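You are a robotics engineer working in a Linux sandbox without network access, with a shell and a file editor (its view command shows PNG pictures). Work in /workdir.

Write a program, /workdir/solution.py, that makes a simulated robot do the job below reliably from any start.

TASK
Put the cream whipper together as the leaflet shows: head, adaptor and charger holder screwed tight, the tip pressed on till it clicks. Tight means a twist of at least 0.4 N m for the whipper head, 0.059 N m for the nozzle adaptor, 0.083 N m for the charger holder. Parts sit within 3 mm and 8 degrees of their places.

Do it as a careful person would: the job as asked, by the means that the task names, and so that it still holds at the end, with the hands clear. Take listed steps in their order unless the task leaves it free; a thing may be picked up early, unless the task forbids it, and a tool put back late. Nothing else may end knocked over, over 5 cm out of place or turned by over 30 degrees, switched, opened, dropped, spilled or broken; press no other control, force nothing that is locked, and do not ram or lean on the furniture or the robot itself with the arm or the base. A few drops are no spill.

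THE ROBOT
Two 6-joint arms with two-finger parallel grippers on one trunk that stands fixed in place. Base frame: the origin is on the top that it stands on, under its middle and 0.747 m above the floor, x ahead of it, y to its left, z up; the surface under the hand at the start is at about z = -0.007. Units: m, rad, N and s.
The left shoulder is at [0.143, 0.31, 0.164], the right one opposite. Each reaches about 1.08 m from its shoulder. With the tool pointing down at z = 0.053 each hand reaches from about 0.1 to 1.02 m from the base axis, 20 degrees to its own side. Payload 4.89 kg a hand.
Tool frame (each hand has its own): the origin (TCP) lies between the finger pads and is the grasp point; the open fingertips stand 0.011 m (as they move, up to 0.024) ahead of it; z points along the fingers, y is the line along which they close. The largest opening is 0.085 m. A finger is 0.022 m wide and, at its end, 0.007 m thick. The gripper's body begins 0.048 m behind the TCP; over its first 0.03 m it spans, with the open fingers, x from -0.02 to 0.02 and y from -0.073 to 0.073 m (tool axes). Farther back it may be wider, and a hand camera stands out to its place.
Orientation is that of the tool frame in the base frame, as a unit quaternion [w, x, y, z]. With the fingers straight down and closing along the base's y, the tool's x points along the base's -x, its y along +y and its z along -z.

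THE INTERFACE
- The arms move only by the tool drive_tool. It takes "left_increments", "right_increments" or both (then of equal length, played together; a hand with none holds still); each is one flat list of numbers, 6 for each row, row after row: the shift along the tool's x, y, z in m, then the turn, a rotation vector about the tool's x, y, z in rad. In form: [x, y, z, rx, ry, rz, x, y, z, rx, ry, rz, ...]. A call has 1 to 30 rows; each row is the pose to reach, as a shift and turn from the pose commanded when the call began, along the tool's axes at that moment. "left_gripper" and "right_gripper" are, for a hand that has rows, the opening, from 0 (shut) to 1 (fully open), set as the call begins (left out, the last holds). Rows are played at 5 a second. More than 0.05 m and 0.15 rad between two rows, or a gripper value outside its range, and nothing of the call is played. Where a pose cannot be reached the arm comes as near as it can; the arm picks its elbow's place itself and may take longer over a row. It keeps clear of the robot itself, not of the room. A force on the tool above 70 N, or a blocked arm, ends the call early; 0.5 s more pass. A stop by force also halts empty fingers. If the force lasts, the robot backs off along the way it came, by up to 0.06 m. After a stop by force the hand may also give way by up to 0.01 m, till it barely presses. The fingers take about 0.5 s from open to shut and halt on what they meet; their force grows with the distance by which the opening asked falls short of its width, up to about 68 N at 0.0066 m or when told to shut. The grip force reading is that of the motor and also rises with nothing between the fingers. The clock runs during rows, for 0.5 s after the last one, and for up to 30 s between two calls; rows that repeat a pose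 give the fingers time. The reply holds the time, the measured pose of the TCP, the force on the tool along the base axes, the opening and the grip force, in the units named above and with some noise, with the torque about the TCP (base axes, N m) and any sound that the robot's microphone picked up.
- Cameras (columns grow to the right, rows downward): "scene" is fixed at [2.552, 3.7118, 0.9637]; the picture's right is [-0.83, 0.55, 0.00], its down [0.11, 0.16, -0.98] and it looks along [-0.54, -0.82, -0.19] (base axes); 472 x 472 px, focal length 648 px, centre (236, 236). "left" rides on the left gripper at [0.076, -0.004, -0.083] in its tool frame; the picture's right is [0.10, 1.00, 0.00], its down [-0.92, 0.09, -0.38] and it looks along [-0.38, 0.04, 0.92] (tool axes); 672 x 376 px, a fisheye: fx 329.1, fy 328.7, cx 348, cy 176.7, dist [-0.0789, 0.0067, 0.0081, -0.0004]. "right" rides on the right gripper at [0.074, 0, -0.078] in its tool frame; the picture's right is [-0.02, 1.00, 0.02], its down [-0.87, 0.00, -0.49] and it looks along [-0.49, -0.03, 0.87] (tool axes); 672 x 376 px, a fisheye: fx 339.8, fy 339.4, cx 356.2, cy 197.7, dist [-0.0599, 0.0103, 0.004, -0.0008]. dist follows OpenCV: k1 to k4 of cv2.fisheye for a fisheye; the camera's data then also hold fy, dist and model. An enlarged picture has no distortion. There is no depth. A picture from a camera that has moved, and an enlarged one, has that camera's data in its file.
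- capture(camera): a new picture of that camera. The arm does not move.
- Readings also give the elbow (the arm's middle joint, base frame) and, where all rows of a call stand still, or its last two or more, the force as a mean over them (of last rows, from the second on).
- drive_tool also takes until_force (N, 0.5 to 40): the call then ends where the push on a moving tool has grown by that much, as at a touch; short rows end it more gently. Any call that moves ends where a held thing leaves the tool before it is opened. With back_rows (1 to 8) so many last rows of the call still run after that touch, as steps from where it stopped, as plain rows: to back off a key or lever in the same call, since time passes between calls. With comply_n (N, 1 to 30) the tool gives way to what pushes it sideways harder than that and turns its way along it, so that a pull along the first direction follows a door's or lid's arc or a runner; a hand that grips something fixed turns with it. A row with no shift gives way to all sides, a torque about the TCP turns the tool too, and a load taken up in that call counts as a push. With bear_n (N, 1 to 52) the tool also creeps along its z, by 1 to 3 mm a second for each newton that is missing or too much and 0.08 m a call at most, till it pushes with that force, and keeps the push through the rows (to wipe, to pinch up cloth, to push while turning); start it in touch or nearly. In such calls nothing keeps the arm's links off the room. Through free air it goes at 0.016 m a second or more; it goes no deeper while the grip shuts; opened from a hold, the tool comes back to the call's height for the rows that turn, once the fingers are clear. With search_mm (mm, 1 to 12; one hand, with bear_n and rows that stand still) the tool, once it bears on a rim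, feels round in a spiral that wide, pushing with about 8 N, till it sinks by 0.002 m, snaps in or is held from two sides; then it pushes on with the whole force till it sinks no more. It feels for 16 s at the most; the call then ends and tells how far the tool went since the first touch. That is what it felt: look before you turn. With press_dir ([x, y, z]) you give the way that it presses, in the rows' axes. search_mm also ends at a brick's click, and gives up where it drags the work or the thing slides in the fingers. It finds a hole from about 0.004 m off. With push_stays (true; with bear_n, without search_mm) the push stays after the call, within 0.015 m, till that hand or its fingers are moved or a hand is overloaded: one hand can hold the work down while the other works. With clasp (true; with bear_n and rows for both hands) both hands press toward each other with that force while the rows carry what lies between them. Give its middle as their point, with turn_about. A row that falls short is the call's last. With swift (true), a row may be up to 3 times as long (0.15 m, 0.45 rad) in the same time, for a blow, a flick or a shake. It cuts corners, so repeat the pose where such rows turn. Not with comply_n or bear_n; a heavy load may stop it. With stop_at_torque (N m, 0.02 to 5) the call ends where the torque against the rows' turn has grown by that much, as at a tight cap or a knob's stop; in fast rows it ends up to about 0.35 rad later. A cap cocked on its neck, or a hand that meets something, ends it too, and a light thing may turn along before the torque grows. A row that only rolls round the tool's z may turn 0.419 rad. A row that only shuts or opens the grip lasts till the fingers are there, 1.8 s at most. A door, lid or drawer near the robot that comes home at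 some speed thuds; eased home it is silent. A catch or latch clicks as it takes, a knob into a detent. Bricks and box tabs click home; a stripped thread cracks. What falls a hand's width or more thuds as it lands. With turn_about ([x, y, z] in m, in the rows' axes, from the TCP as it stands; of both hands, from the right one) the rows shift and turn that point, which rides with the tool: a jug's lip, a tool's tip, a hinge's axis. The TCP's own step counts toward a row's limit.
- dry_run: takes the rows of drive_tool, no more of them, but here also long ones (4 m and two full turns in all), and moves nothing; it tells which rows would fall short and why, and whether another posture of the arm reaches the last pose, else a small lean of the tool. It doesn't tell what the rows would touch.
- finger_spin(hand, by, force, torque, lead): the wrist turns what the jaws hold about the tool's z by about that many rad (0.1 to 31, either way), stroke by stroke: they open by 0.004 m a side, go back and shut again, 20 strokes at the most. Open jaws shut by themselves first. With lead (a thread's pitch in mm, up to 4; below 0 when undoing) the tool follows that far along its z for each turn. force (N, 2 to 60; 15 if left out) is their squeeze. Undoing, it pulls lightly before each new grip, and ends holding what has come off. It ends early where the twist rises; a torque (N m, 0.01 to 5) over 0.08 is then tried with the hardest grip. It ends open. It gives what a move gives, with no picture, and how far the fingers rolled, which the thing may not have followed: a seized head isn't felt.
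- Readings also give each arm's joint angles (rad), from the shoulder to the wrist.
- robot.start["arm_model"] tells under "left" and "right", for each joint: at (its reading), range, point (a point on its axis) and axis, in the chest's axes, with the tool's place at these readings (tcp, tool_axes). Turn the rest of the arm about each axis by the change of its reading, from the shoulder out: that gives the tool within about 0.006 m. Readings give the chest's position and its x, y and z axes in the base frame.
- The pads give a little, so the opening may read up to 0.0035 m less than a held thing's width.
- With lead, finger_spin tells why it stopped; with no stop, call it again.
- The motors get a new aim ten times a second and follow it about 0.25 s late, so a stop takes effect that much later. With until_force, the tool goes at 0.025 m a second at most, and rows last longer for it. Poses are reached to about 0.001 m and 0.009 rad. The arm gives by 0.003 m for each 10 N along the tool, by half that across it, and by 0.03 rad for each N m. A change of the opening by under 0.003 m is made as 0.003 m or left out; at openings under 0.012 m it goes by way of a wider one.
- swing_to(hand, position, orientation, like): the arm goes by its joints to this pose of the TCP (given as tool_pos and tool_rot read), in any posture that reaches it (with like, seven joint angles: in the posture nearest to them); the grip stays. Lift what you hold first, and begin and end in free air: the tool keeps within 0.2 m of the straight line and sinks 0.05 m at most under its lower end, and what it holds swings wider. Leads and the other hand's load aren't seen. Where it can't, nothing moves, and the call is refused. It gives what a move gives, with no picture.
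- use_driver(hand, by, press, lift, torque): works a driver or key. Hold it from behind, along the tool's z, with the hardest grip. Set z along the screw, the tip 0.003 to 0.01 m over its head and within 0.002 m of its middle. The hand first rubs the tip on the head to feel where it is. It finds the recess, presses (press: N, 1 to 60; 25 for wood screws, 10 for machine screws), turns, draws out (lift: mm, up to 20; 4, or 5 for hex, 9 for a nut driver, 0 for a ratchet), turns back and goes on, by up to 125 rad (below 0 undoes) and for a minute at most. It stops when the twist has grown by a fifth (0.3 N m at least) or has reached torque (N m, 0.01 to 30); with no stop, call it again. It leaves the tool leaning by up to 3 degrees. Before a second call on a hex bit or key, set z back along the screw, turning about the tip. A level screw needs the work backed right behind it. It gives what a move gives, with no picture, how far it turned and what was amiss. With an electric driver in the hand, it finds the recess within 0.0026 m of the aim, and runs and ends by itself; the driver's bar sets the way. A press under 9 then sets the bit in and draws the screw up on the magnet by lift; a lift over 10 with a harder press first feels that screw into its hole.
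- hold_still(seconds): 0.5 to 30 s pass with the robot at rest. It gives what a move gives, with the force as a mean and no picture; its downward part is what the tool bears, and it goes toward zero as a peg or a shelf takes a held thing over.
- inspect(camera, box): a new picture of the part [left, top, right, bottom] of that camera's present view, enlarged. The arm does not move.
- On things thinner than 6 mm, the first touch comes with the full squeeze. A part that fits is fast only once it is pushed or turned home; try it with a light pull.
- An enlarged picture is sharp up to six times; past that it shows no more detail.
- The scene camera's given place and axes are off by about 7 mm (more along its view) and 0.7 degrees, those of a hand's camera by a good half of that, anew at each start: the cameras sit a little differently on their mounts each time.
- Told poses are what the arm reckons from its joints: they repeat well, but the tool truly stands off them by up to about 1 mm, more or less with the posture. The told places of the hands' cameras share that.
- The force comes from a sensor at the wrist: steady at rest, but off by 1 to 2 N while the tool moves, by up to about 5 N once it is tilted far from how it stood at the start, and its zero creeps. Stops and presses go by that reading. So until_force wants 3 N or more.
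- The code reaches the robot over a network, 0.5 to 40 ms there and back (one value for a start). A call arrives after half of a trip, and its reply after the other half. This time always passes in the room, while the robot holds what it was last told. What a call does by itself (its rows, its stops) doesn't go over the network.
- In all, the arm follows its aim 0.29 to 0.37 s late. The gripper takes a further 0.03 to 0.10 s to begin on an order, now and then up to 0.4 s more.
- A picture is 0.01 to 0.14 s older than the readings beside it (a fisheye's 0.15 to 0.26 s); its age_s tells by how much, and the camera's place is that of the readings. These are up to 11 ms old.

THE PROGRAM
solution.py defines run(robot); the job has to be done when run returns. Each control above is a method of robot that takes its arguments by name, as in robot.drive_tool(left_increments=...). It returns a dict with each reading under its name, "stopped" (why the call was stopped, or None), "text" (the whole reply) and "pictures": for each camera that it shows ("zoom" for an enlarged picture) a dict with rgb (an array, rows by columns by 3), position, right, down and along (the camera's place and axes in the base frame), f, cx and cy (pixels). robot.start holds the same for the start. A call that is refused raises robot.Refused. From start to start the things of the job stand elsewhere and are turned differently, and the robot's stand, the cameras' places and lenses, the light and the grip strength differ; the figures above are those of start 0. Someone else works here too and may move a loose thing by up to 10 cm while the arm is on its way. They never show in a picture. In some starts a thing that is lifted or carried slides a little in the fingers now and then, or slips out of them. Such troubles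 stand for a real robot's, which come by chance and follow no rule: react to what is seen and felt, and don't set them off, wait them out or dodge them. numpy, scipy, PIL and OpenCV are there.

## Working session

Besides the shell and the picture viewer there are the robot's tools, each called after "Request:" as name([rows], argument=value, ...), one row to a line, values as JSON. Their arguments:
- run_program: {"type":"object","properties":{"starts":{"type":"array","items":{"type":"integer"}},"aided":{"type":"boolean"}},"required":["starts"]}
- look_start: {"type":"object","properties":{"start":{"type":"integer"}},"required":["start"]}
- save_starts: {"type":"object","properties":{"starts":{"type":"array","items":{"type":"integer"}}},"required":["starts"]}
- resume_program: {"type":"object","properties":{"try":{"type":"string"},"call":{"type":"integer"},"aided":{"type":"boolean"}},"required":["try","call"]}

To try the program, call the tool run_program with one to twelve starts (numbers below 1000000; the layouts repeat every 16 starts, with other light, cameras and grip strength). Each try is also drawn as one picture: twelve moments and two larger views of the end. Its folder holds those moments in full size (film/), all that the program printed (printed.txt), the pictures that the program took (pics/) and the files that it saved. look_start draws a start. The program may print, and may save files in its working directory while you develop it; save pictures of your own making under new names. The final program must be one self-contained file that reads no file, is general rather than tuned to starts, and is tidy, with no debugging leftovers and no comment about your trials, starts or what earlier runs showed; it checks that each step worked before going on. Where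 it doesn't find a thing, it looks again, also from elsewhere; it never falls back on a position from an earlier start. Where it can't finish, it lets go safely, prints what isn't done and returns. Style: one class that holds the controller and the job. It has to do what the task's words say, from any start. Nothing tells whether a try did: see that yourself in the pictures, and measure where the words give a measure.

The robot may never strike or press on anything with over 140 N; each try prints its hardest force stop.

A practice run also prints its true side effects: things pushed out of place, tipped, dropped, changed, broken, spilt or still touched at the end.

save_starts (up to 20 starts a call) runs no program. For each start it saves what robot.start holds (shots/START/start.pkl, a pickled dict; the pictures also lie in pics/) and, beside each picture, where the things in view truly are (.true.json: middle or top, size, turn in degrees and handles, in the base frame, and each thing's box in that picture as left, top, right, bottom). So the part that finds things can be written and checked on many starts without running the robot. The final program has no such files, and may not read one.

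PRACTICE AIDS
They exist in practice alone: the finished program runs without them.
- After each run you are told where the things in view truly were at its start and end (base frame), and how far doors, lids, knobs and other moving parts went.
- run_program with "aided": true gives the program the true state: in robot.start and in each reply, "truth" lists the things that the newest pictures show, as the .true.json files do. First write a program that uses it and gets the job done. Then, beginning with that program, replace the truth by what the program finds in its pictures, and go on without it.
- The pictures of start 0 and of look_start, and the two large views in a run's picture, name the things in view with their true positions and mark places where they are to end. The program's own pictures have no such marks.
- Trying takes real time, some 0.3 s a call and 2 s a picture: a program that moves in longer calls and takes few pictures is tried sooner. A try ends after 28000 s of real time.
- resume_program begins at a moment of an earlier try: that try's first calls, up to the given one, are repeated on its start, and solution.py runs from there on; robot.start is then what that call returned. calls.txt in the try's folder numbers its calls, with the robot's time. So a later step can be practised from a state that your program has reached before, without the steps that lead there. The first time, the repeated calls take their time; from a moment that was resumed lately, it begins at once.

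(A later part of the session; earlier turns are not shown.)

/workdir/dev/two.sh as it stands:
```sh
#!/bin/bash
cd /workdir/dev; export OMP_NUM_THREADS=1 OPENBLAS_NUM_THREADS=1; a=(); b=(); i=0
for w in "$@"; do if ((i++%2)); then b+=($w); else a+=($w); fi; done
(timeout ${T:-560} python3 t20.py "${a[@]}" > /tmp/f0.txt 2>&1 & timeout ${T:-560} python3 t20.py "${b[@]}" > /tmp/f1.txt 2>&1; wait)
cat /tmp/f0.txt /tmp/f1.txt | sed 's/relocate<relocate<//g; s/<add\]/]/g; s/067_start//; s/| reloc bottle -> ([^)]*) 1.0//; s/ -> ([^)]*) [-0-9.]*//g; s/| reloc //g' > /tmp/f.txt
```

```bash
cd /workdir/dev; cat t20.py; cat fake.py
```

```text
import sys; W=sys.argv[1:]; sys.argv=sys.argv[:1]
exec(open('/workdir/dev/fake.py').read())
ATTEMPTS=int(os.environ.get('ATT',5))
for w in W:
    w,_,seed=w.partition(':'); trial(w,int(seed or 0),float(os.environ.get('SLIP',0)))
"""kinematic stand-in for the robot: exercises planning and control flow only"""
exec(open('/workdir/dev/worlds.py').read())
import traceback
def mm(v): return '(' + ' '.join('%.0f' % (x * 1e3) for x in np.ravel(v)) + ')'
class Fake(WhipperAssembler):
    def __init__(s,w,seed=0,slip=0.0,force=None):
        super().__init__(SimpleNamespace(start=pickle.load(open('/workdir/shots/0/start.pkl','rb'))))
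        s.__dict__.update(world(w)); s.true=dict(s.parts); s.rng=np.random.default_rng(seed); s.slip=slip; s.events=[]; s.calls=0; s.between={h:0 for h in HANDS}; s.force=dict(force or {}); s.worst=1
        for h in HANDS: s.put(h,s.solve(h,pose(LOOKOUT*MIRROR[h],-UP,(-1,0,0)))[0])
    def put(s,h,q):
        F=s.skeleton(h,q)[0][0]; s.reading[h+'_joint angles']=np.insert(q,2,0); s.reading[h+'_tool_pos']=F[:3,3]; s.reading[h+'_tool_rot']=np.roll(Rotation.from_matrix(F[:3,:3]).as_quat(),1)
    def call(s,control,**k):
        global JOINT_LOW,JOINT_HIGH
        s.calls+=1
        if control=='drive_tool':
            h='left' if 'left_increments' in k else 'right'; T=s.tool(h); A=motion(k.get('turn_about',(0,0,0)))
            if h+'_gripper' in k:
                w=k[h+'_gripper']*OPEN; s.reading[h+'_grip_width']=max(w,s.between[h])
                if w>s.between[h]: s.between[h]=0
            keep=JOINT_LOW,JOINT_HIGH; JOINT_LOW=JOINT_LOW-[.2,.2,.1,.2,.3,.07]; JOINT_HIGH=JOINT_HIGH+[.2,.2,.05,.2,.3,.07]
            for row in np.reshape(k[h+'_increments'],(-1,6)):
                F=T@A@motion(row[:3],row[3:])@np.linalg.inv(A); Q=[q for f in (1,-1) for q in s.solve(h,F,f) if not np.isnan(q[0])]
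                q=min(Q,key=lambda q:np.abs(q-s.joints(h)).max()) if Q else None
                if q is None or np.abs(q-s.joints(h)).max()>.7: s.events.append('UNREACH '+'<'.join(f.name for f in traceback.extract_stack()[::-1][2:6])); break
                s.put(h,q)
            JOINT_LOW,JOINT_HIGH=keep
            if 'stop_at_torque' in k: s.turns=getattr(s,'turns',0)+1; return {'stopped':s.turns%8==0,'text':''}
        return {'stopped':None,'text':'stopped'}
    def grasp(s,h,n,carried=False):
        s.between[h]=s.span(n,s.tool(h))*(.45 if n=='gasket' else 1); super().grasp(h,n,carried)
        if carried: s.will=s.rng.random()<s.slip or n in s.force
    def release(s,h):
        n=s.held[h].name; super().release(h); s.true[n]=s.parts[n].copy()
        if traceback.extract_stack()[-2].name in('put_down','recover'):
            F=s.parts[n]; c=np.r_[s.middle(n,F)[:2],s.table]; z=F[2,2]
            up={'gasket':np.sign(z+1e-3),'head':1 if z>.7 else -1 if z<-.7 else 0}.get(n,np.round(z*.55))
            if up: s.true[n]=pose(c+UP*(up<0)*s.length('valve port' if n=='head' else n),UP*up,np.cross(F[:3,1],UP*up) if abs(F[2,1])<.7 else F[:3,0])
    def follow(s,h,route):
        g=s.held[h]
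        if g and g.carried and s.will:
            s.will=False; route=route[:max(3,int(len(route)*s.rng.uniform(.1,.95)))]; super().follow(h,route); n=g.name
            s.drop(n,s.tool(h)[:3,3]); s.between[h]=0; s.reading[h+'_grip_width']=0; raise RuntimeError('slip')
        super().follow(h,route)
    def drop(s,n,at):
        kinds={}
        for a in s.attitudes(n): kinds.setdefault(tuple(a[2,:3].round(2)),[]).append(a)
        if n=='gasket': kinds={k:v for k,v in kinds.items() if abs(k[2])>.99}
        elif n!='head': kinds={k:v for k,v in kinds.items() if abs(k[2])<.1}
        if n in s.force: kinds={k:v for k,v in kinds.items() if abs(k[2]-s.force[n])<.2}
        L=s.leaflet[:,:3].reshape(22,17,3); LF=pose(L[0,0],UP,L[0,-1]-L[0,0]); ext=seen_from(LF,L[-1,-1]); b=np.vstack([MAST,s.surroundings([n])])
        for _ in range(200):
            p=np.r_[at[:2],s.table]+heading(s.rng.uniform(0,7))*s.rng.uniform(.01,.18)
            A=list(kinds.values())[s.rng.integers(len(kinds))]; A=A[s.rng.integers(len(A))]
            def gap(p): a=s.part_balls(n,shifted(A,p)); return (np.linalg.norm(a[:,None,:3]-b[:,:3],axis=2)-a[:,3:]-b[:,3]).min()
            x,y,_=seen_from(LF,p)
            if x>-.01 and -.05<y/ext[1]<1.05:
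                p=p-LF[:3,0]*x
                while gap(p)<-.004: p=p-LF[:3,0]*.002
                p=p-LF[:3,0]*s.rng.uniform(0,.06)
            if gap(p)>-.004 and s.on_map(s.edge_distance,p)>.01 and (s.floor(s.part_balls(n,shifted(A,p))[:,:3])==s.table).all() and all(p@w<d for w,d in s.walls): break
        F=shifted(A,p); s.force.pop(n,0); s.true[n]=F; s.events.append('slip %s %s up=%s gap %.0f'%(n,mm(p[:2]),F[2,:3].round(1),gap(p)*1e3))
    def touch(s,h,d,speed=0):
        who=traceback.extract_stack()[-2].name
        if who=='set_on' and s.rng.random()<float(os.environ.get('MISS',0)): s.lower(h,s.foot_above(h,0)-.0025); return True
        s.lower(h,s.foot_above(h,1) if who=='set_on' else d-{'feel_top':.005,'put_down':.004,'settle':.005,'recover':0,'drag':.006}[who]); return True
    def twist(s,h): return 1.0*bool(s.held[h])
    def zoom(s,h,p,r): s.calls+=1; return SimpleNamespace(tool=s.tool(h))
    def look(s,h): s.calls+=1; return SimpleNamespace(tool=s.tool(h))
    def rule_out(s,v,b): pass
    def fit_part(s,v,n,F,*a,**k): return SimpleNamespace(frame=F.copy(),quality=1.0,all_round=1.0,scale=s.scale)
    def sightings(s,n,V):
        p=np.r_[s.middle(n,s.true[n])[:2],s.table]; return [p] if np.linalg.norm((V[0].tool[:3,3]-p)[:2])<.4 else []
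    def recognise(s,n,V,p): return SimpleNamespace(frame=s.true[n].copy(),all_round=1.0*(np.linalg.norm((s.middle(n,s.true[n])-p)[:2])<.025),scale=s.scale)
    def relocate(s,n,spots=None):
        s.events.append('reloc '+n); super().relocate(n,spots); s.events[-1]+=' -> %s %.1f'%(mm(s.parts[n][:2,3]),s.parts[n][2,2])
    def drag(s,n):
        h,T,sh=c=s.choose_drag(n) or (None,)*3; s.choose_drag=lambda n: h and c
        try: super().drag(n)
        finally: del s.choose_drag
        s.true[n]=shifted(s.true[n],sh*.7); s.events.insert(-1,'drag %s lean %.0f'%(mm(sh[:2]),np.degrees(np.arccos(-T[2,2]))))
    def weigh_sites(s,*a): r=super().weigh_sites(*a); s.merits.append('%.1f'%r); return r
    def choose_site(s):
        s.merits=[]; t=time.time(); r=super().choose_site(); s.events.append('site %s %s %.0fs [%s]'%(r and s.helper,r and mm(s.site[:2]),time.time()-t,' '.join(k+'*%d'%len(list(g)) for k,g in itertools.groupby(s.merits)))); return r
    def report(s,e):
        if not isinstance(e,RuntimeError): raise e
        if str(e)!='slip': s.events.append('!! %s [%s]'%(e,'<'.join(f.name for f in traceback.extract_tb(e.__traceback__)[::-1][:-1])))
    def job(s):
        ok=all(s.persist(s.add,n) for n in PARTS[1:]); return s.persist(s.clear_away) and ok
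def trial(w,seed=0,slip=0.0,force=None):
    m=Fake(w,seed,slip,force); t=time.time(); ok=m.job(); ev=[(k,len(list(g))) for k,g in itertools.groupby(m.events)]
    print(w,seed,'OK' if ok else 'FAILED',m.calls,'calls %.0fs'%(time.time()-t),'|',' | '.join(k+(' x%d'%n if n>1 else '') for k,n in ev),flush=True); return m
def brief(m): return ' | '.join(k+(' x%d'%n if n>1 else '') for k,n in [(k,len(list(g))) for k,g in itertools.groupby([e for e in m.events if not re.fullmatch('reloc \\w+|site .*',e)])]).replace('relocate<relocate<','').replace('<add]',']')
def setup(w,n,seed,force=None):
    m=Fake(w,seed,0,force); f=f'/tmp/S{w}.pkl'
    if not os.path.exists(f): m.choose_site(); pickle.dump({k:getattr(m,k) for k in ('helper','worker','site','hold')},open(f,'wb'))
    m.__dict__.update(pickle.load(open(f,'rb'))); at=m.parts[n][:3,3]+(m.site-m.parts[n][:3,3])*m.rng.uniform()
    if n!='bottle':
        m.note('bottle',pose(m.site))
        for k in PARTS[1:PARTS.index(n)]:
            m.note(k,pose(m.seat(k,2),UP,heading(m.rng.uniform(0,7)))); m.fitted[k]=np.linalg.inv(m.parts['bottle'])@m.parts[k]
        m.put(m.worker,m.parking(m.worker)); m.put(m.helper,m.hold); m.grasp(m.helper,'bottle'); m.true=dict(m.parts)
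    m.drop(n,at); m.parts[n]=m.true[n].copy(); return m
def case(w,n,seed,force=None):
    m=setup(w,n,seed,force); t=time.time(); ok=m.persist(m.add,n) if n!='bottle' else m.persist(m.arrange)
    print('OK' if ok else 'FAILED',w.replace('067_start',''),seed,'%.0fs'%(time.time()-t),brief(m),flush=True); return m
if __name__=='__main__' and len(sys.argv)>3 and sys.argv[3]=='cases':
    ATTEMPTS=5; names=sys.argv[4].split(',') if len(sys.argv)>4 else PARTS
    for i in range(int(sys.argv[2])+int(sys.argv[1]),10**6,2):
        r=np.random.default_rng(i); case(ALL[r.integers(len(ALL))],names[r.integers(len(names))],i)
elif __name__=='__main__' and len(sys.argv)>1:
    part,seed,slip=int(sys.argv[1]),int(sys.argv[2]),float(sys.argv[3])
    for i,w in enumerate(ALL):
        if i%2==part: trial(w,seed+i,slip,eval(sys.argv[4]) if len(sys.argv)>4 else None)
```

```bash
cd /workdir/dev; SLIP=0.25 ATT=16 T=540 ./two.sh 1:2; cut -c1-3000 /tmp/f.txt; cat plot.py | head -40
```

```text
1 2 FAILED 1228 calls 149s | site right (380 0) 10s [-0.9*1]  | slip head (407 74) up=[-1.  0.  0.] gap 5 | drag (-15 5) lean 0 head | drag (-13 -5) lean 0 head | drag (-15 5) lean 0 head | drag (-15 5) lean 0 head | !! no grip takes the head to its seat [bring] | drag (-15 5) lean 0 head | drag (-15 5) lean 0 head | drag (-13 -5) lean 0 head | drag (-13 -5) lean 0 head | !! no grip takes the head to its seat [bring] | site right (380 -0) 2s [-1.1*1] | drag (-13 -5) lean 0 head | drag (-13 -5) lean 0 head | drag (-13 -5) lean 0 head | drag (-13 -5) lean 0 head | !! no grip takes the head to its seat [bring] | drag (-13 -5) lean 0 head | drag (-13 -5) lean 0 head | drag (-15 5) lean 0 head | drag (-15 5) lean 0 head | !! no grip takes the head to its seat [bring] | drag (15 -5) lean 0 head | drag (-15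 5) lean 0 head | drag (15 -5) lean 0 head | drag (13 5) lean 0 head | !! no grip takes the head to its seat [bring] | drag (13 5) lean 0 head | drag (-13 -5) lean 0 head | drag (-13 -5) lean 0 head | drag (-15 5) lean 0 head | !! no grip takes the head to its seat [bring] | site right (380 -0) 2s [-0.9*1] | drag (-15 5) lean 0 head | drag (-17 15) lean 0 head | drag (-19 23) lean 0 head | drag (-20 35) lean 0 head | !! no grip takes the head to its seat [bring] | drag (-20 35) lean 0 head | drag (-19 23) lean 0 head | drag (-17 15) lean 0 head | drag (-15 5) lean 0 head | !! no grip takes the head to its seat [bring] | drag (-13 -5) lean 0 head | drag (-15 5) lean 0 head | drag (-13 -5) lean 0 head | drag (15 -5) lean 0 head | !! no grip takes the head to its seat [bring] | drag (-15 5) lean 0 head | drag (13 5) lean 0 head | drag (13 5) lean 0 head | drag (-13 -5) lean 0 head | !! no grip takes the head to its seat [bring] | site right (380 -0) 2s [-1.5*1] | drag (-13 -5) lean 0 head | drag (15 -5) lean 0 head | drag (-15 5) lean 0 head | drag (13 5) lean 0 head | !! no grip takes the head to its seat [bring] | drag (-13 -5) lean 0 head | drag (13 5) lean 0 head | drag (-13 -5) lean 0 head | drag (15 -5) lean 0 head | !! no grip takes the head to its seat [bring] | drag (-15 5) lean 0 head | drag (15 -5) lean 0 head | drag (-15 5) lean 0 head | drag (13 5) lean 0 head | !! no grip takes the head to its seat [bring] | drag (-13 -5) lean 0 head | drag (13 5) lean 0 head | drag (13 5) lean 0 head | drag (-13 -5) lean 0 head | !! no grip takes the head to its seat [bring] | site right (380 -0) 2s [-0.1*1] | drag (-13 -5) lean 0 head | drag (15 -5) lean 0 head | drag (-15 5) lean 0 head | drag (15 -5) lean 0 head | !! no grip takes the head to its seat [bring]
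def plot(m,extra=None,title=''):
    im=np.full((520,620,3),255,np.uint8); k=380
    def px(p): return (int(310-p[1]*k),int(380-p[0]*k))
    g=grid(np.arange(-.4,.9,.008),np.arange(-.8,.8,.008),[0])
    for p in g[m.on_map(m.edge_distance,g)>0]: cv2.circle(im,px(p),2,(215,235,215),-1)
    for n,d in m.walls: t=np.cross(n,UP); cv2.line(im,px(n*d+t),px(n*d-t),(0,0,0),2)
    for balls,c in ((m.helping_arm(),(255,170,170)),(m.leaflet,(200,200,120)),(m.clutter,(120,120,120)),(MAST,(180,180,180)))+(((extra,(170,170,255)),) if extra is not None else ()):
        for b in balls: cv2.circle(im,px(b),int(b[3]*k),c,1)
    for h in HANDS: cv2.circle(im,px(SHOULDER*MIRROR[h]),25,(0,0,0),2)
    for n,F in m.parts.items():
        for b in m.part_balls(n,F): cv2.circle(im,px(b),int(b[3]*k),(0,0,200),-1)
        cv2.putText(im,n[:4],tuple(np.add(px(F[:3,3]),(8,-4)).tolist()),0,.4,(0,0,0),1)
    cv2.putText(im,title,(10,20),0,.6,(0,0,0),1); return im
def sheet(ims,cols,path='/workdir/dbg/a.png'):
    from PIL import Image
    while len(ims)%cols: ims.append(ims[0]*0)
    Image.fromarray(np.vstack([np.hstack(ims[i:i+cols]) for i in range(0,len(ims),cols)])).save(path)
```

```bash
cd /workdir; cat src/30_find.py
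```

```text
    # ------------------------------------------------------------------ the survey of the table

    def look_round(self, hand, point):
        """Wide pictures to all sides, with the tool at a point."""
        views = []
        q = np.fmax.reduce(self.solve(hand, pose(point, -UP, heading(np.arange(3.0)))))
        for q[5] in np.linspace(-2.5, 2.5, 5) * (1 if self.joints(hand)[5] < 0 else -1):
            if self.travel(hand, q):
                self.rest()
                views.append(self.look(hand))
        return views

    def cover(self, view, balls):
        """The part of a wide picture that balls take up."""
        mask = np.zeros(view.size[::-1], np.uint8)
        rays = balls[:, :3] - view.camera[:3, 3]
        ahead = rays @ view.camera[:3, 2] > 0.13
        discs = pose(balls[ahead, :3], rays[ahead])
        ring = heading(np.arange(10) * np.pi / 5)
        rims = discs[:, None, :3, 3] + np.einsum("nij,kj->nki", discs[:, :3, :3], ring) * balls[ahead, 3, None, None]
        for rim in np.round(self.project(view, rims)).astype(np.int32):
            cv2.fillConvexPoly(mask, rim, 1)
        return mask > 0

    def robot_cover(self, view):
        """The part of a wide picture that shows the robot, or nothing."""
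        mask = self.cover(view, np.vstack([MAST] + [self.arm_balls(hand) for hand in HANDS])).astype(np.uint8)
        for low, high in self.hand_boxes(view.hand, view.opening)[:9]:
            points = placed(view.tool, grid(*np.linspace(low - MM, high + MM, 5).T))
            cv2.fillConvexPoly(mask, cv2.convexHull(self.project(view, points).astype(np.int32)), 1)
        rows, columns = np.indices(mask.shape)
        return (mask > 0) | (np.hypot(columns - view.lens["cx"], rows - view.lens["cy"]) > 0.49 * PICTURE[0])

    @staticmethod
    def bare(view):
        """Where a view shows the table's own colour."""
        red, blue, light = np.moveaxis(cv2.GaussianBlur(view.tone, (0, 0), 0.8), -1, 0)
        return (red > -0.09) & (red < 0.05) & (np.abs(blue) < 0.07) & (light > -0.6) & (light < 0.35)

    def gather(self, views, images, points):
        """At points, the mean of the views' images, and how many of the views see each point."""
        total, count = np.zeros(points.shape[:-1]), np.zeros(points.shape[:-1])
        for view, image in zip(views, images):
            layers = np.dstack([image * view.clear, view.clear]).astype(np.float32)
            value, seen = np.moveaxis(self.sample(layers, self.project(view, points), outside=0), -1, 0)
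            total, count = total + value, count + seen
        return total / np.maximum(count, 0.5), count

    def bare_map(self, views):
        return self.gather(views, [self.bare(view) for view in views], MAP + UP * self.table)[0]

    def on_map(self, image, points):
        return self.sample(image.astype(np.float32), (points - MAP[0, 0])[..., 1::-1] / CELL, outside=0)

    def rule_out(self, views, balls):
        """Leaves out of the views what is already accounted for."""
        for view in views:
            view.clear &= ~self.cover(view, balls + [0, 0, 0, 0.004])

    def find_leaflet(self, views):
        """Finds the leaflet's stand by its straight foot, with bare table before it and at both ends."""
        bare = self.bare_map(views)
        cells = np.dstack(np.meshgrid(np.arange(0, 0.8, CELL), np.arange(-0.8, 0.8, CELL), [self.table], indexing="ij"))
        best = None
        for angle in np.radians(np.arange(-100, 100, 1.5)):
            frame = motion(turn=UP * angle)
            turned = self.on_map(bare, placed(frame, cells))
            strip, patch = ndimage.uniform_filter(turned, (5, 95)), ndimage.uniform_filter(turned, 5)
            ends = np.minimum(np.roll(patch, 62, 1), np.roll(patch, -62, 1))
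            score = (np.roll(strip, 5, 0) - strip - np.roll(strip, -10, 0) + 0.5 * ends)[5:]
            row, column = np.unravel_index(np.argmax(score), score.shape)
            if best is None or score.max() > best[0]:
                covered = column - 65 + np.nonzero(turned[row + 6, column - 65:column + 66] < 0.3)[0]
                best = score.max(), frame[:3, 0], placed(frame, cells[row + 2, covered])
        score, back, foot = best
        if score < 0.7:
            raise RuntimeError("the leaflet is not in sight")
        across = foot[-1] - foot[0]
        slope = np.linalg.norm(across) * (0.36 * back + 0.63 * UP)
        sheet = foot[0] + grid(np.linspace(0, 1, 22), np.linspace(0, 1, 17)) @ [across, slope]
        self.leaflet = np.column_stack([sheet + 0.008 * back, np.full(len(sheet), 0.016)])
        return back

    def find_table(self, views):
        """Finds how far the table reaches."""
        labels = ndimage.label(ndimage.binary_opening(self.bare_map(views) > 0.6, iterations=3))[0]
        region = labels == 1 + np.argmax(np.bincount(labels.ravel())[1:])
        top = np.zeros(region.shape, np.uint8)
        cv2.fillConvexPoly(top, cv2.convexHull(np.argwhere(region)[:, ::-1].astype(np.int32)), 1)
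        self.edge_distance = ndimage.distance_transform_edt(top) * CELL

    def find_wall(self, views, back):
        """Finds the wall behind the leaflet by the straight top of the table's dark raised rim."""
        points = MAP + UP * (self.table + RIM_HEIGHT)
        (red, count), (light, _) = (self.gather(views, [view.tone[..., i] for view in views], points) for i in (0, 2))
        rim = ndimage.binary_erosion(count > 0.5, iterations=4) & (red < 0.07) & (light < 0) & (light > -1.2)
        shade, best = light + 4 * red, 0
        for normal in heading(np.arctan2(back[1], back[0]) + np.linspace(-0.45, 0.45, 91)):
            rise = np.clip(self.on_map(shade, MAP[rim] + 0.02 * normal) - shade[rim], 0, 1.2) ** 2
            votes = np.histogram(MAP[rim] @ normal, np.arange(0.2, 1, CELL), weights=rise)[0]
            votes = ndimage.gaussian_filter1d(votes, 1.5)
            if votes.max() > best:
                best, self.walls = votes.max(), [(normal, 0.2 + CELL * np.argmax(votes) - 0.008)]

    def find_clutter(self, views):
        """Fills with balls whatever else lies or stands on the table."""
        self.clutter = np.zeros((0, 4))
        images = [(view.tone[..., 0] > 0.07) | (view.tone[..., 2] < -0.7) for view in views]
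        from_plates = ndimage.distance_transform_edt(self.floor(MAP) == self.table) * CELL
        in_reach = (np.linalg.norm(MAP, axis=2) < 0.78) & (MAP[..., 0] > -0.05)
        for height in (0.015, 0.058):
            share, count = self.gather(views, images, MAP + UP * (self.table + height))
            inside = in_reach & (self.edge_distance > 1.8 * height) & (from_plates > 0.8 * height)
            solid = ndimage.binary_opening((share > 0.75) & (count > 1.5) & inside)
            labels = ndimage.label(solid)[0]
            solid &= np.bincount(labels.ravel())[labels] > 35
            levels = self.table + np.arange(height - 0.005, 0, -0.012)
            points = MAP[::2, ::2][solid[::2, ::2]][:, None] + UP * levels[:, None]
            balls = np.insert(points.reshape(-1, 3), 3, 0.007, axis=1)
            self.clutter = np.vstack([self.clutter, balls])
            self.rule_out(views, balls)

    def sightings(self, name, views):
        """Points at which the views may show a part, the likeliest first."""
        radius, length = self.radius(name), self.length(name)
        bare, count = self.gather(views, [self.bare(view) for view in views], MAP + UP * self.table)
        seen = (count > 0.5) & (self.floor(MAP) == self.table)
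        apart = ndimage.uniform_filter(bare * seen, 30) / (ndimage.uniform_filter(1.0 * seen, 30) + 0.05)
        if name in ("bottle", "head"):
            images, heights = [~self.bare(view) for view in views], [length, 0.04]
        else:
            images = [ndimage.grey_closing(self.likeness(name, view.tone), 7) for view in views]
            heights = [min(radius, length), 0.7 * length]
        scores = []
        for height, weight in zip(heights, (1, 0.7)):
            share, count = self.gather(views, images, MAP + UP * (self.table + height))
            share = share * count / (count + 0.5)
            blur = min(radius, 0.02) * 0.55 / CELL
            spot, around = ndimage.gaussian_filter(share, blur), ndimage.gaussian_filter(share, 3 * blur + 4)
            scores.append(weight * (spot - around))
        score = np.max(scores, 0) * np.minimum(apart, 0.6) * (self.edge_distance > 0)
        score[self.floor(MAP) > self.table] *= 0.3
        peaks = (score == ndimage.maximum_filter(score, 15)) & (score > max(0.02, 0.3 * score.max()))
        points = []
        for peak in np.argwhere(peaks)[np.argsort(-score[peaks])[:4]]:
            near = np.linalg.norm(MAP - MAP[tuple(peak)], axis=2) < max(length, 2 * radius) * 0.6
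            weights = np.maximum(score[near] - 0.6 * score[tuple(peak)], 0)
            points.append(np.average(MAP[near], 0, weights) + UP * self.table)
        return points

    # ------------------------------------------------------------------ close looks

    def viewpoints(self, hand, point, height, without):
        """Two postures from which a camera sees a point from opposite sides, and how good they are."""
        lean, bearing, roll = grid([0, 0.35, 0.7], np.arange(8) * np.pi / 4, np.arange(12) * np.pi / 6)[84:].T
        along = heading(bearing) * np.tan(lean)[:, None] - UP
        frames = pose(point - along * height, along, heading(roll))
        q = self.solve(hand, frames)
        other_arm = self.standing_by(OTHER[hand], point)
        room = self.clearance(hand, q, np.vstack([self.surroundings(), other_arm]), OPEN)
        frames, q, lean, room = (values[room > 0.008] for values in (frames, q, lean, room))
        if len(q) < 2:
            return -np.inf, []
        rays = unit((frames @ self.mount[hand])[:, :3, 3] - point)
        balls = np.vstack([self.surroundings(without), other_arm])
        nearest = np.clip(rays @ (balls[:, :3] - point).T, 0.03, height)[..., None] * rays[:, None]
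        sight = (np.linalg.norm(point + nearest - balls[:, :3], axis=2) - balls[:, 3]).min(1)
        merit = 30 * np.minimum(room, 0.025) + 30 * np.minimum(sight, 0.02) - lean
        merit += self.random.normal(size=len(q)) * self.variety
        pairs = (merit[:, None] + merit - 0.5 * frames[:, :3, 0] @ frames[:, :3, 0].T
                 + 2 * np.minimum(np.linalg.norm(rays[:, None] - rays, axis=2), 0.5)
                 - 0.03 * (np.abs(q - self.joints(hand)).sum(1)[:, None] + np.abs(q[:, None] - q).sum(2)))
        return pairs.max(), q[list(np.unravel_index(np.argmax(pairs), pairs.shape))]

    def look_at(self, point, radius, height, without=()):
        """Enlarged pictures of a ball round a point from two sides, by the hand that gets there best."""
        options = [(*self.viewpoints(hand, point, height, without), hand) for hand in self.free_hands()]
        for _, postures, hand in sorted(options, key=lambda option: -option[0]):
            views = []
            for q in postures:
                self.park(OTHER[hand], point)
                if not self.travel(hand, q, low=True):
                    break
                self.set_jaws(hand, OPEN)
                views.append(self.zoom(hand, point, radius))
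            if len(views) == 2:
                return views
        raise RuntimeError("no camera gets near enough")

    def attitudes(self, name):
        """The ways in which a part can come to rest, as frames with its middle over the origin."""
        ups = {"bottle": [UP, (1, 0, 0)], "gasket": [UP, -UP, (1, 0, 0), (0.4, 0, 1), (0.4, 0, -1)],
               "head": [UP, -UP, (0, 0.4, -1), (0, -0.4, -1), *heading(np.radians(np.arange(-30, 211, 30)))]}
        frames = []
        for up in ups.get(name, [UP, -UP, (1, 0, 0)]):
            frame = np.linalg.inv(pose(UP * self.length(name) / 2, up, (0.1, 1, 0.2)))
            frame = shifted(frame, -UP * self.lowest_point(name, frame))
            turns = 1 if name != "head" and abs(frame[2, 2]) > 0.99 else 18 if name in ("head", "gasket") else 60
            frames += [motion(turn=UP * angle) @ frame for angle in np.arange(turns) * 2 * np.pi / turns]
        return frames

    def edge_maps(self, name, view):
        """For eight directions, a reduced picture of how near an edge is that might be the part's."""
        def reduced(image):
            return cv2.resize(image, None, fx=1 / 3, fy=1 / 3, interpolation=cv2.INTER_AREA)

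        down, across = np.gradient(reduced(view.colour), axis=(0, 1))
        like = self.likeness(name, reduced(view.tone))
        weight = 1 if like is None else 0.2 + 0.8 * cv2.dilate(like, np.ones((5, 5)))
        maps = []
        for x, y, _ in heading(np.arange(8) * np.pi / 8):
            slope, askew = (np.linalg.norm(a * across + b * down, axis=2) for a, b in ((x, y), (y, -x)))
            strength = np.maximum(slope - 1.2 * askew - 1, 0)
            maps.append(cv2.GaussianBlur(cv2.dilate(weight * strength / (strength + 5), np.ones((3, 3))), (0, 0), 1.2))
        return np.pad(maps, ((0, 0), (1, 1), (1, 1)))

    def rough_matches(self, name, views, point):
        """A few different resting frames near a point in which a part's outline best matches the views' edges."""
        steps = np.arange(-15, 16) * 1.5 * MM
        shifts = grid(steps, steps, [0, 0.007, 0.014])
        maps = [self.edge_maps(name, view) for view in views]
        matches = []
        for frame in shifted(np.array(self.attitudes(name)), point):
            score, sized = np.zeros(len(shifts)), frame @ np.diag([MM * self.scale] * 3 + [1])
            for view, edges in zip(views, maps):
                points, tangents, _, _ = self.outline(self.solids(name), view, sized)
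                points, tangents = points[::2], tangents[::2]
                pixels = self.project(view, points)
                x, y = (self.project(view, points + 0.01 * tangents) - pixels).T
                direction = np.round(np.arctan2(-x, y) * 8 / np.pi).astype(int) % 8
                slopes = np.array([self.project(view, points + MM * axis) - pixels for axis in np.eye(3)]) / MM
                cells = np.clip((pixels + np.tensordot(shifts, slopes, 1) + 3.5) / 3, 0, view.size // 3 + 1).astype(int)
                score += edges[direction, cells[..., 1], cells[..., 0]].sum(1) / (len(points) + 10)
            score *= np.where(shifts[:, 2] > 0, 0.85, 1)
            matches.append((score.max(), shifted(frame, shifts[np.argmax(score)])))
        chosen = [frame for _, frame in matches[:2 * (name != "head")]]
        for _, frame in sorted(matches, key=lambda match: -match[0]):
            if all(np.abs(frame - other)[:3, :3].max() > 0.2 for other in chosen):
                chosen.append(frame)
        return chosen[:5]

    def refine(self, name, views, frame, rise=0.0, lean=0.0, sizing=0.0):
        """Fits a resting part; its height, its tilt and its size may be unsure, too."""
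        turn = 0.08 if name == "head" or abs(frame[2, 2]) < 0.999 else 0
        spread = [2 * MM, 2 * MM, rise, lean, lean, turn, sizing]
        return self.fit_part(views, name, frame, pose(self.middle(name, frame)), spread)

    def recognise(self, name, views, point):
        """The best fit of a part near a point, where it lies flat or leans on something."""
        def height(fit):
            return self.lowest_point(name, fit.frame) - self.table

        sizing = 0.03 if name == "gasket" and "bottle" not in self.parts else 0
        fits = [self.refine(name, views, frame, sizing=sizing) for frame in self.rough_matches(name, views, point)]
        flat = max(fits, key=lambda fit: fit.quality * (1 if height(fit) < 3 * MM else 0.85))
        leaning = self.refine(name, views, flat.frame, 2 * MM, 0.1, sizing)
        if height(leaning) < -3 * MM or 0.8 * leaning.quality < flat.quality:
            return flat
        if height(leaning) < 3.5 * MM:
            leaning.frame = shifted(leaning.frame, -UP * height(leaning))
        return leaning

    def examine(self, name, point, best=0.0):
        """Looks closely at a place and notes the part if it shows better than so far; gives how well it has shown."""
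        middle = point + UP * (0.07 if name == "bottle" else 0.015)
        try:
            views = self.look_at(middle, max(self.length(name) / 2, 1.2 * self.radius(name)) + 0.022, 0.15)
        except RuntimeError:
            return best
        fit = self.recognise(name, views, point)
        if fit.all_round / LEAST_FIT[name] < max(best, 1):
            return best
        self.scale = fit.scale
        self.note(name, fit.frame)
        return fit.all_round / LEAST_FIT[name]

    def find(self, name, points, best=0.0):
        """Examines places until a part is surely at one of them; gives how well it has shown, or 0."""
        for point in points:
            if best < SURE:
                best = self.examine(name, point, best)
        return best

    def search(self, name):
        """Looks for a part where it was last, then from above that place, then from elsewhere."""
        lookouts = grid([0.15, 0.45], [-0.35, 0.0, 0.35], [0.38])
        lookouts[:, :2] += self.random.normal(size=(6, 2)) * 0.15 * self.variety
        seats, best = [self.seat(name, 2)] if self.hold is not None and name in SEATS else [], 0.0
        if name in self.last_seen:
            last = self.last_seen[name]
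            near = [seat for seat in seats if np.hypot(*(last - seat)[:2]) < 0.02 and last[2] > seat[2] - 3 * MM]
            best = self.find(name, [np.r_[last[:2], self.table]] if last[2] < self.table + 0.03 else near)
            lookouts = np.vstack([np.r_[last[:2], 0.32], lookouts[np.argsort(np.linalg.norm(lookouts - last, axis=1))]])
        for count, point in enumerate(lookouts):
            if best > SURE or (best and count > 12 * self.variety):
                break
            hand = min(self.free_hands(), key=lambda hand: abs(from_shoulder(hand, point) - 0.55))
            self.park(OTHER[hand], point)
            self.set_jaws(hand, OPEN)
            views = self.look_round(hand, point)
            self.rule_out(views, self.surroundings())
            if len(views) > 1:
                best = self.find(name, self.sightings(name, views), best)
        return best or self.find(name, seats)

    def note(self, name, frame):
        """Notes where a part is; what is fitted together moves as one."""
        self.parts[name] = frame
        if name in self.fitted:
            bottle = frame @ np.linalg.inv(self.fitted[name])
            self.parts.update({part: bottle @ local for part, local in self.fitted.items()})

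    def forget(self, name):
        for part in self.fitted if name in self.fitted else [name]:
            self.last_seen[part] = self.footprint(part, self.parts.pop(part))

    def zoom_on(self, hand, name, frame):
        self.rest()
        return self.zoom(hand, self.middle(name, frame), max(0.6 * self.length(name), 1.5 * self.radius(name)) + 0.008)

    def sight(self, hand, name):
        """Measures a part afresh from where the hand is, and makes sure that it has stayed in place."""
        before, from_side = self.parts[name], self.tool(hand)[2, 2] > -0.2
        fit = self.refine(name, [self.zoom_on(hand, name, before)], before, 2 * MM * from_side)
        fit.frame[2, 3] = before[2, 3]
        moved = np.linalg.norm(self.middle(name, fit.frame) - self.middle(name, before))
        if fit.quality < LEAST_FIT[name] * (1.35 - self.variety) or moved > (5 + 10 * self.variety) * MM:
            self.forget(name)
            raise RuntimeError(f"the {name} is no longer where it was")
        self.note(name, fit.frame)

    def measure(self, name):
        """Sees from two sides exactly where the top of the bottle, or the head on it, is."""
        frame = self.parts[name]
        top = placed(frame, UP * self.length(name))
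        stacked = [part for part in self.parts if part in self.fitted or self.on_seat(part)]
        summit = max(self.parts[part][2, 3] + self.length(part) for part in stacked)
        views = self.look_at(top + UP * 0.01, 0.048, max(summit - top[2] + 0.03, 0.055), stacked)
        spread = [2 * MM, 2 * MM, 1.5 * MM, 0, 0, 0.1 * (name == "head"), 0]
        starts = [frame @ motion(turn=UP * angle) for angle in (0, -0.35, 0.35)[:3 if name == "head" else 1]]
        fits = [self.fit_part(views, name, start, pose(top), spread) for start in starts]
        fit = max(fits, key=lambda fit: fit.quality)
        if fit.quality < LEAST_FIT[name]:
            raise RuntimeError(f"the {name} can't be made out")
        fit.frame[2, 3] = frame[2, 3]
        self.note(name, fit.frame)
```

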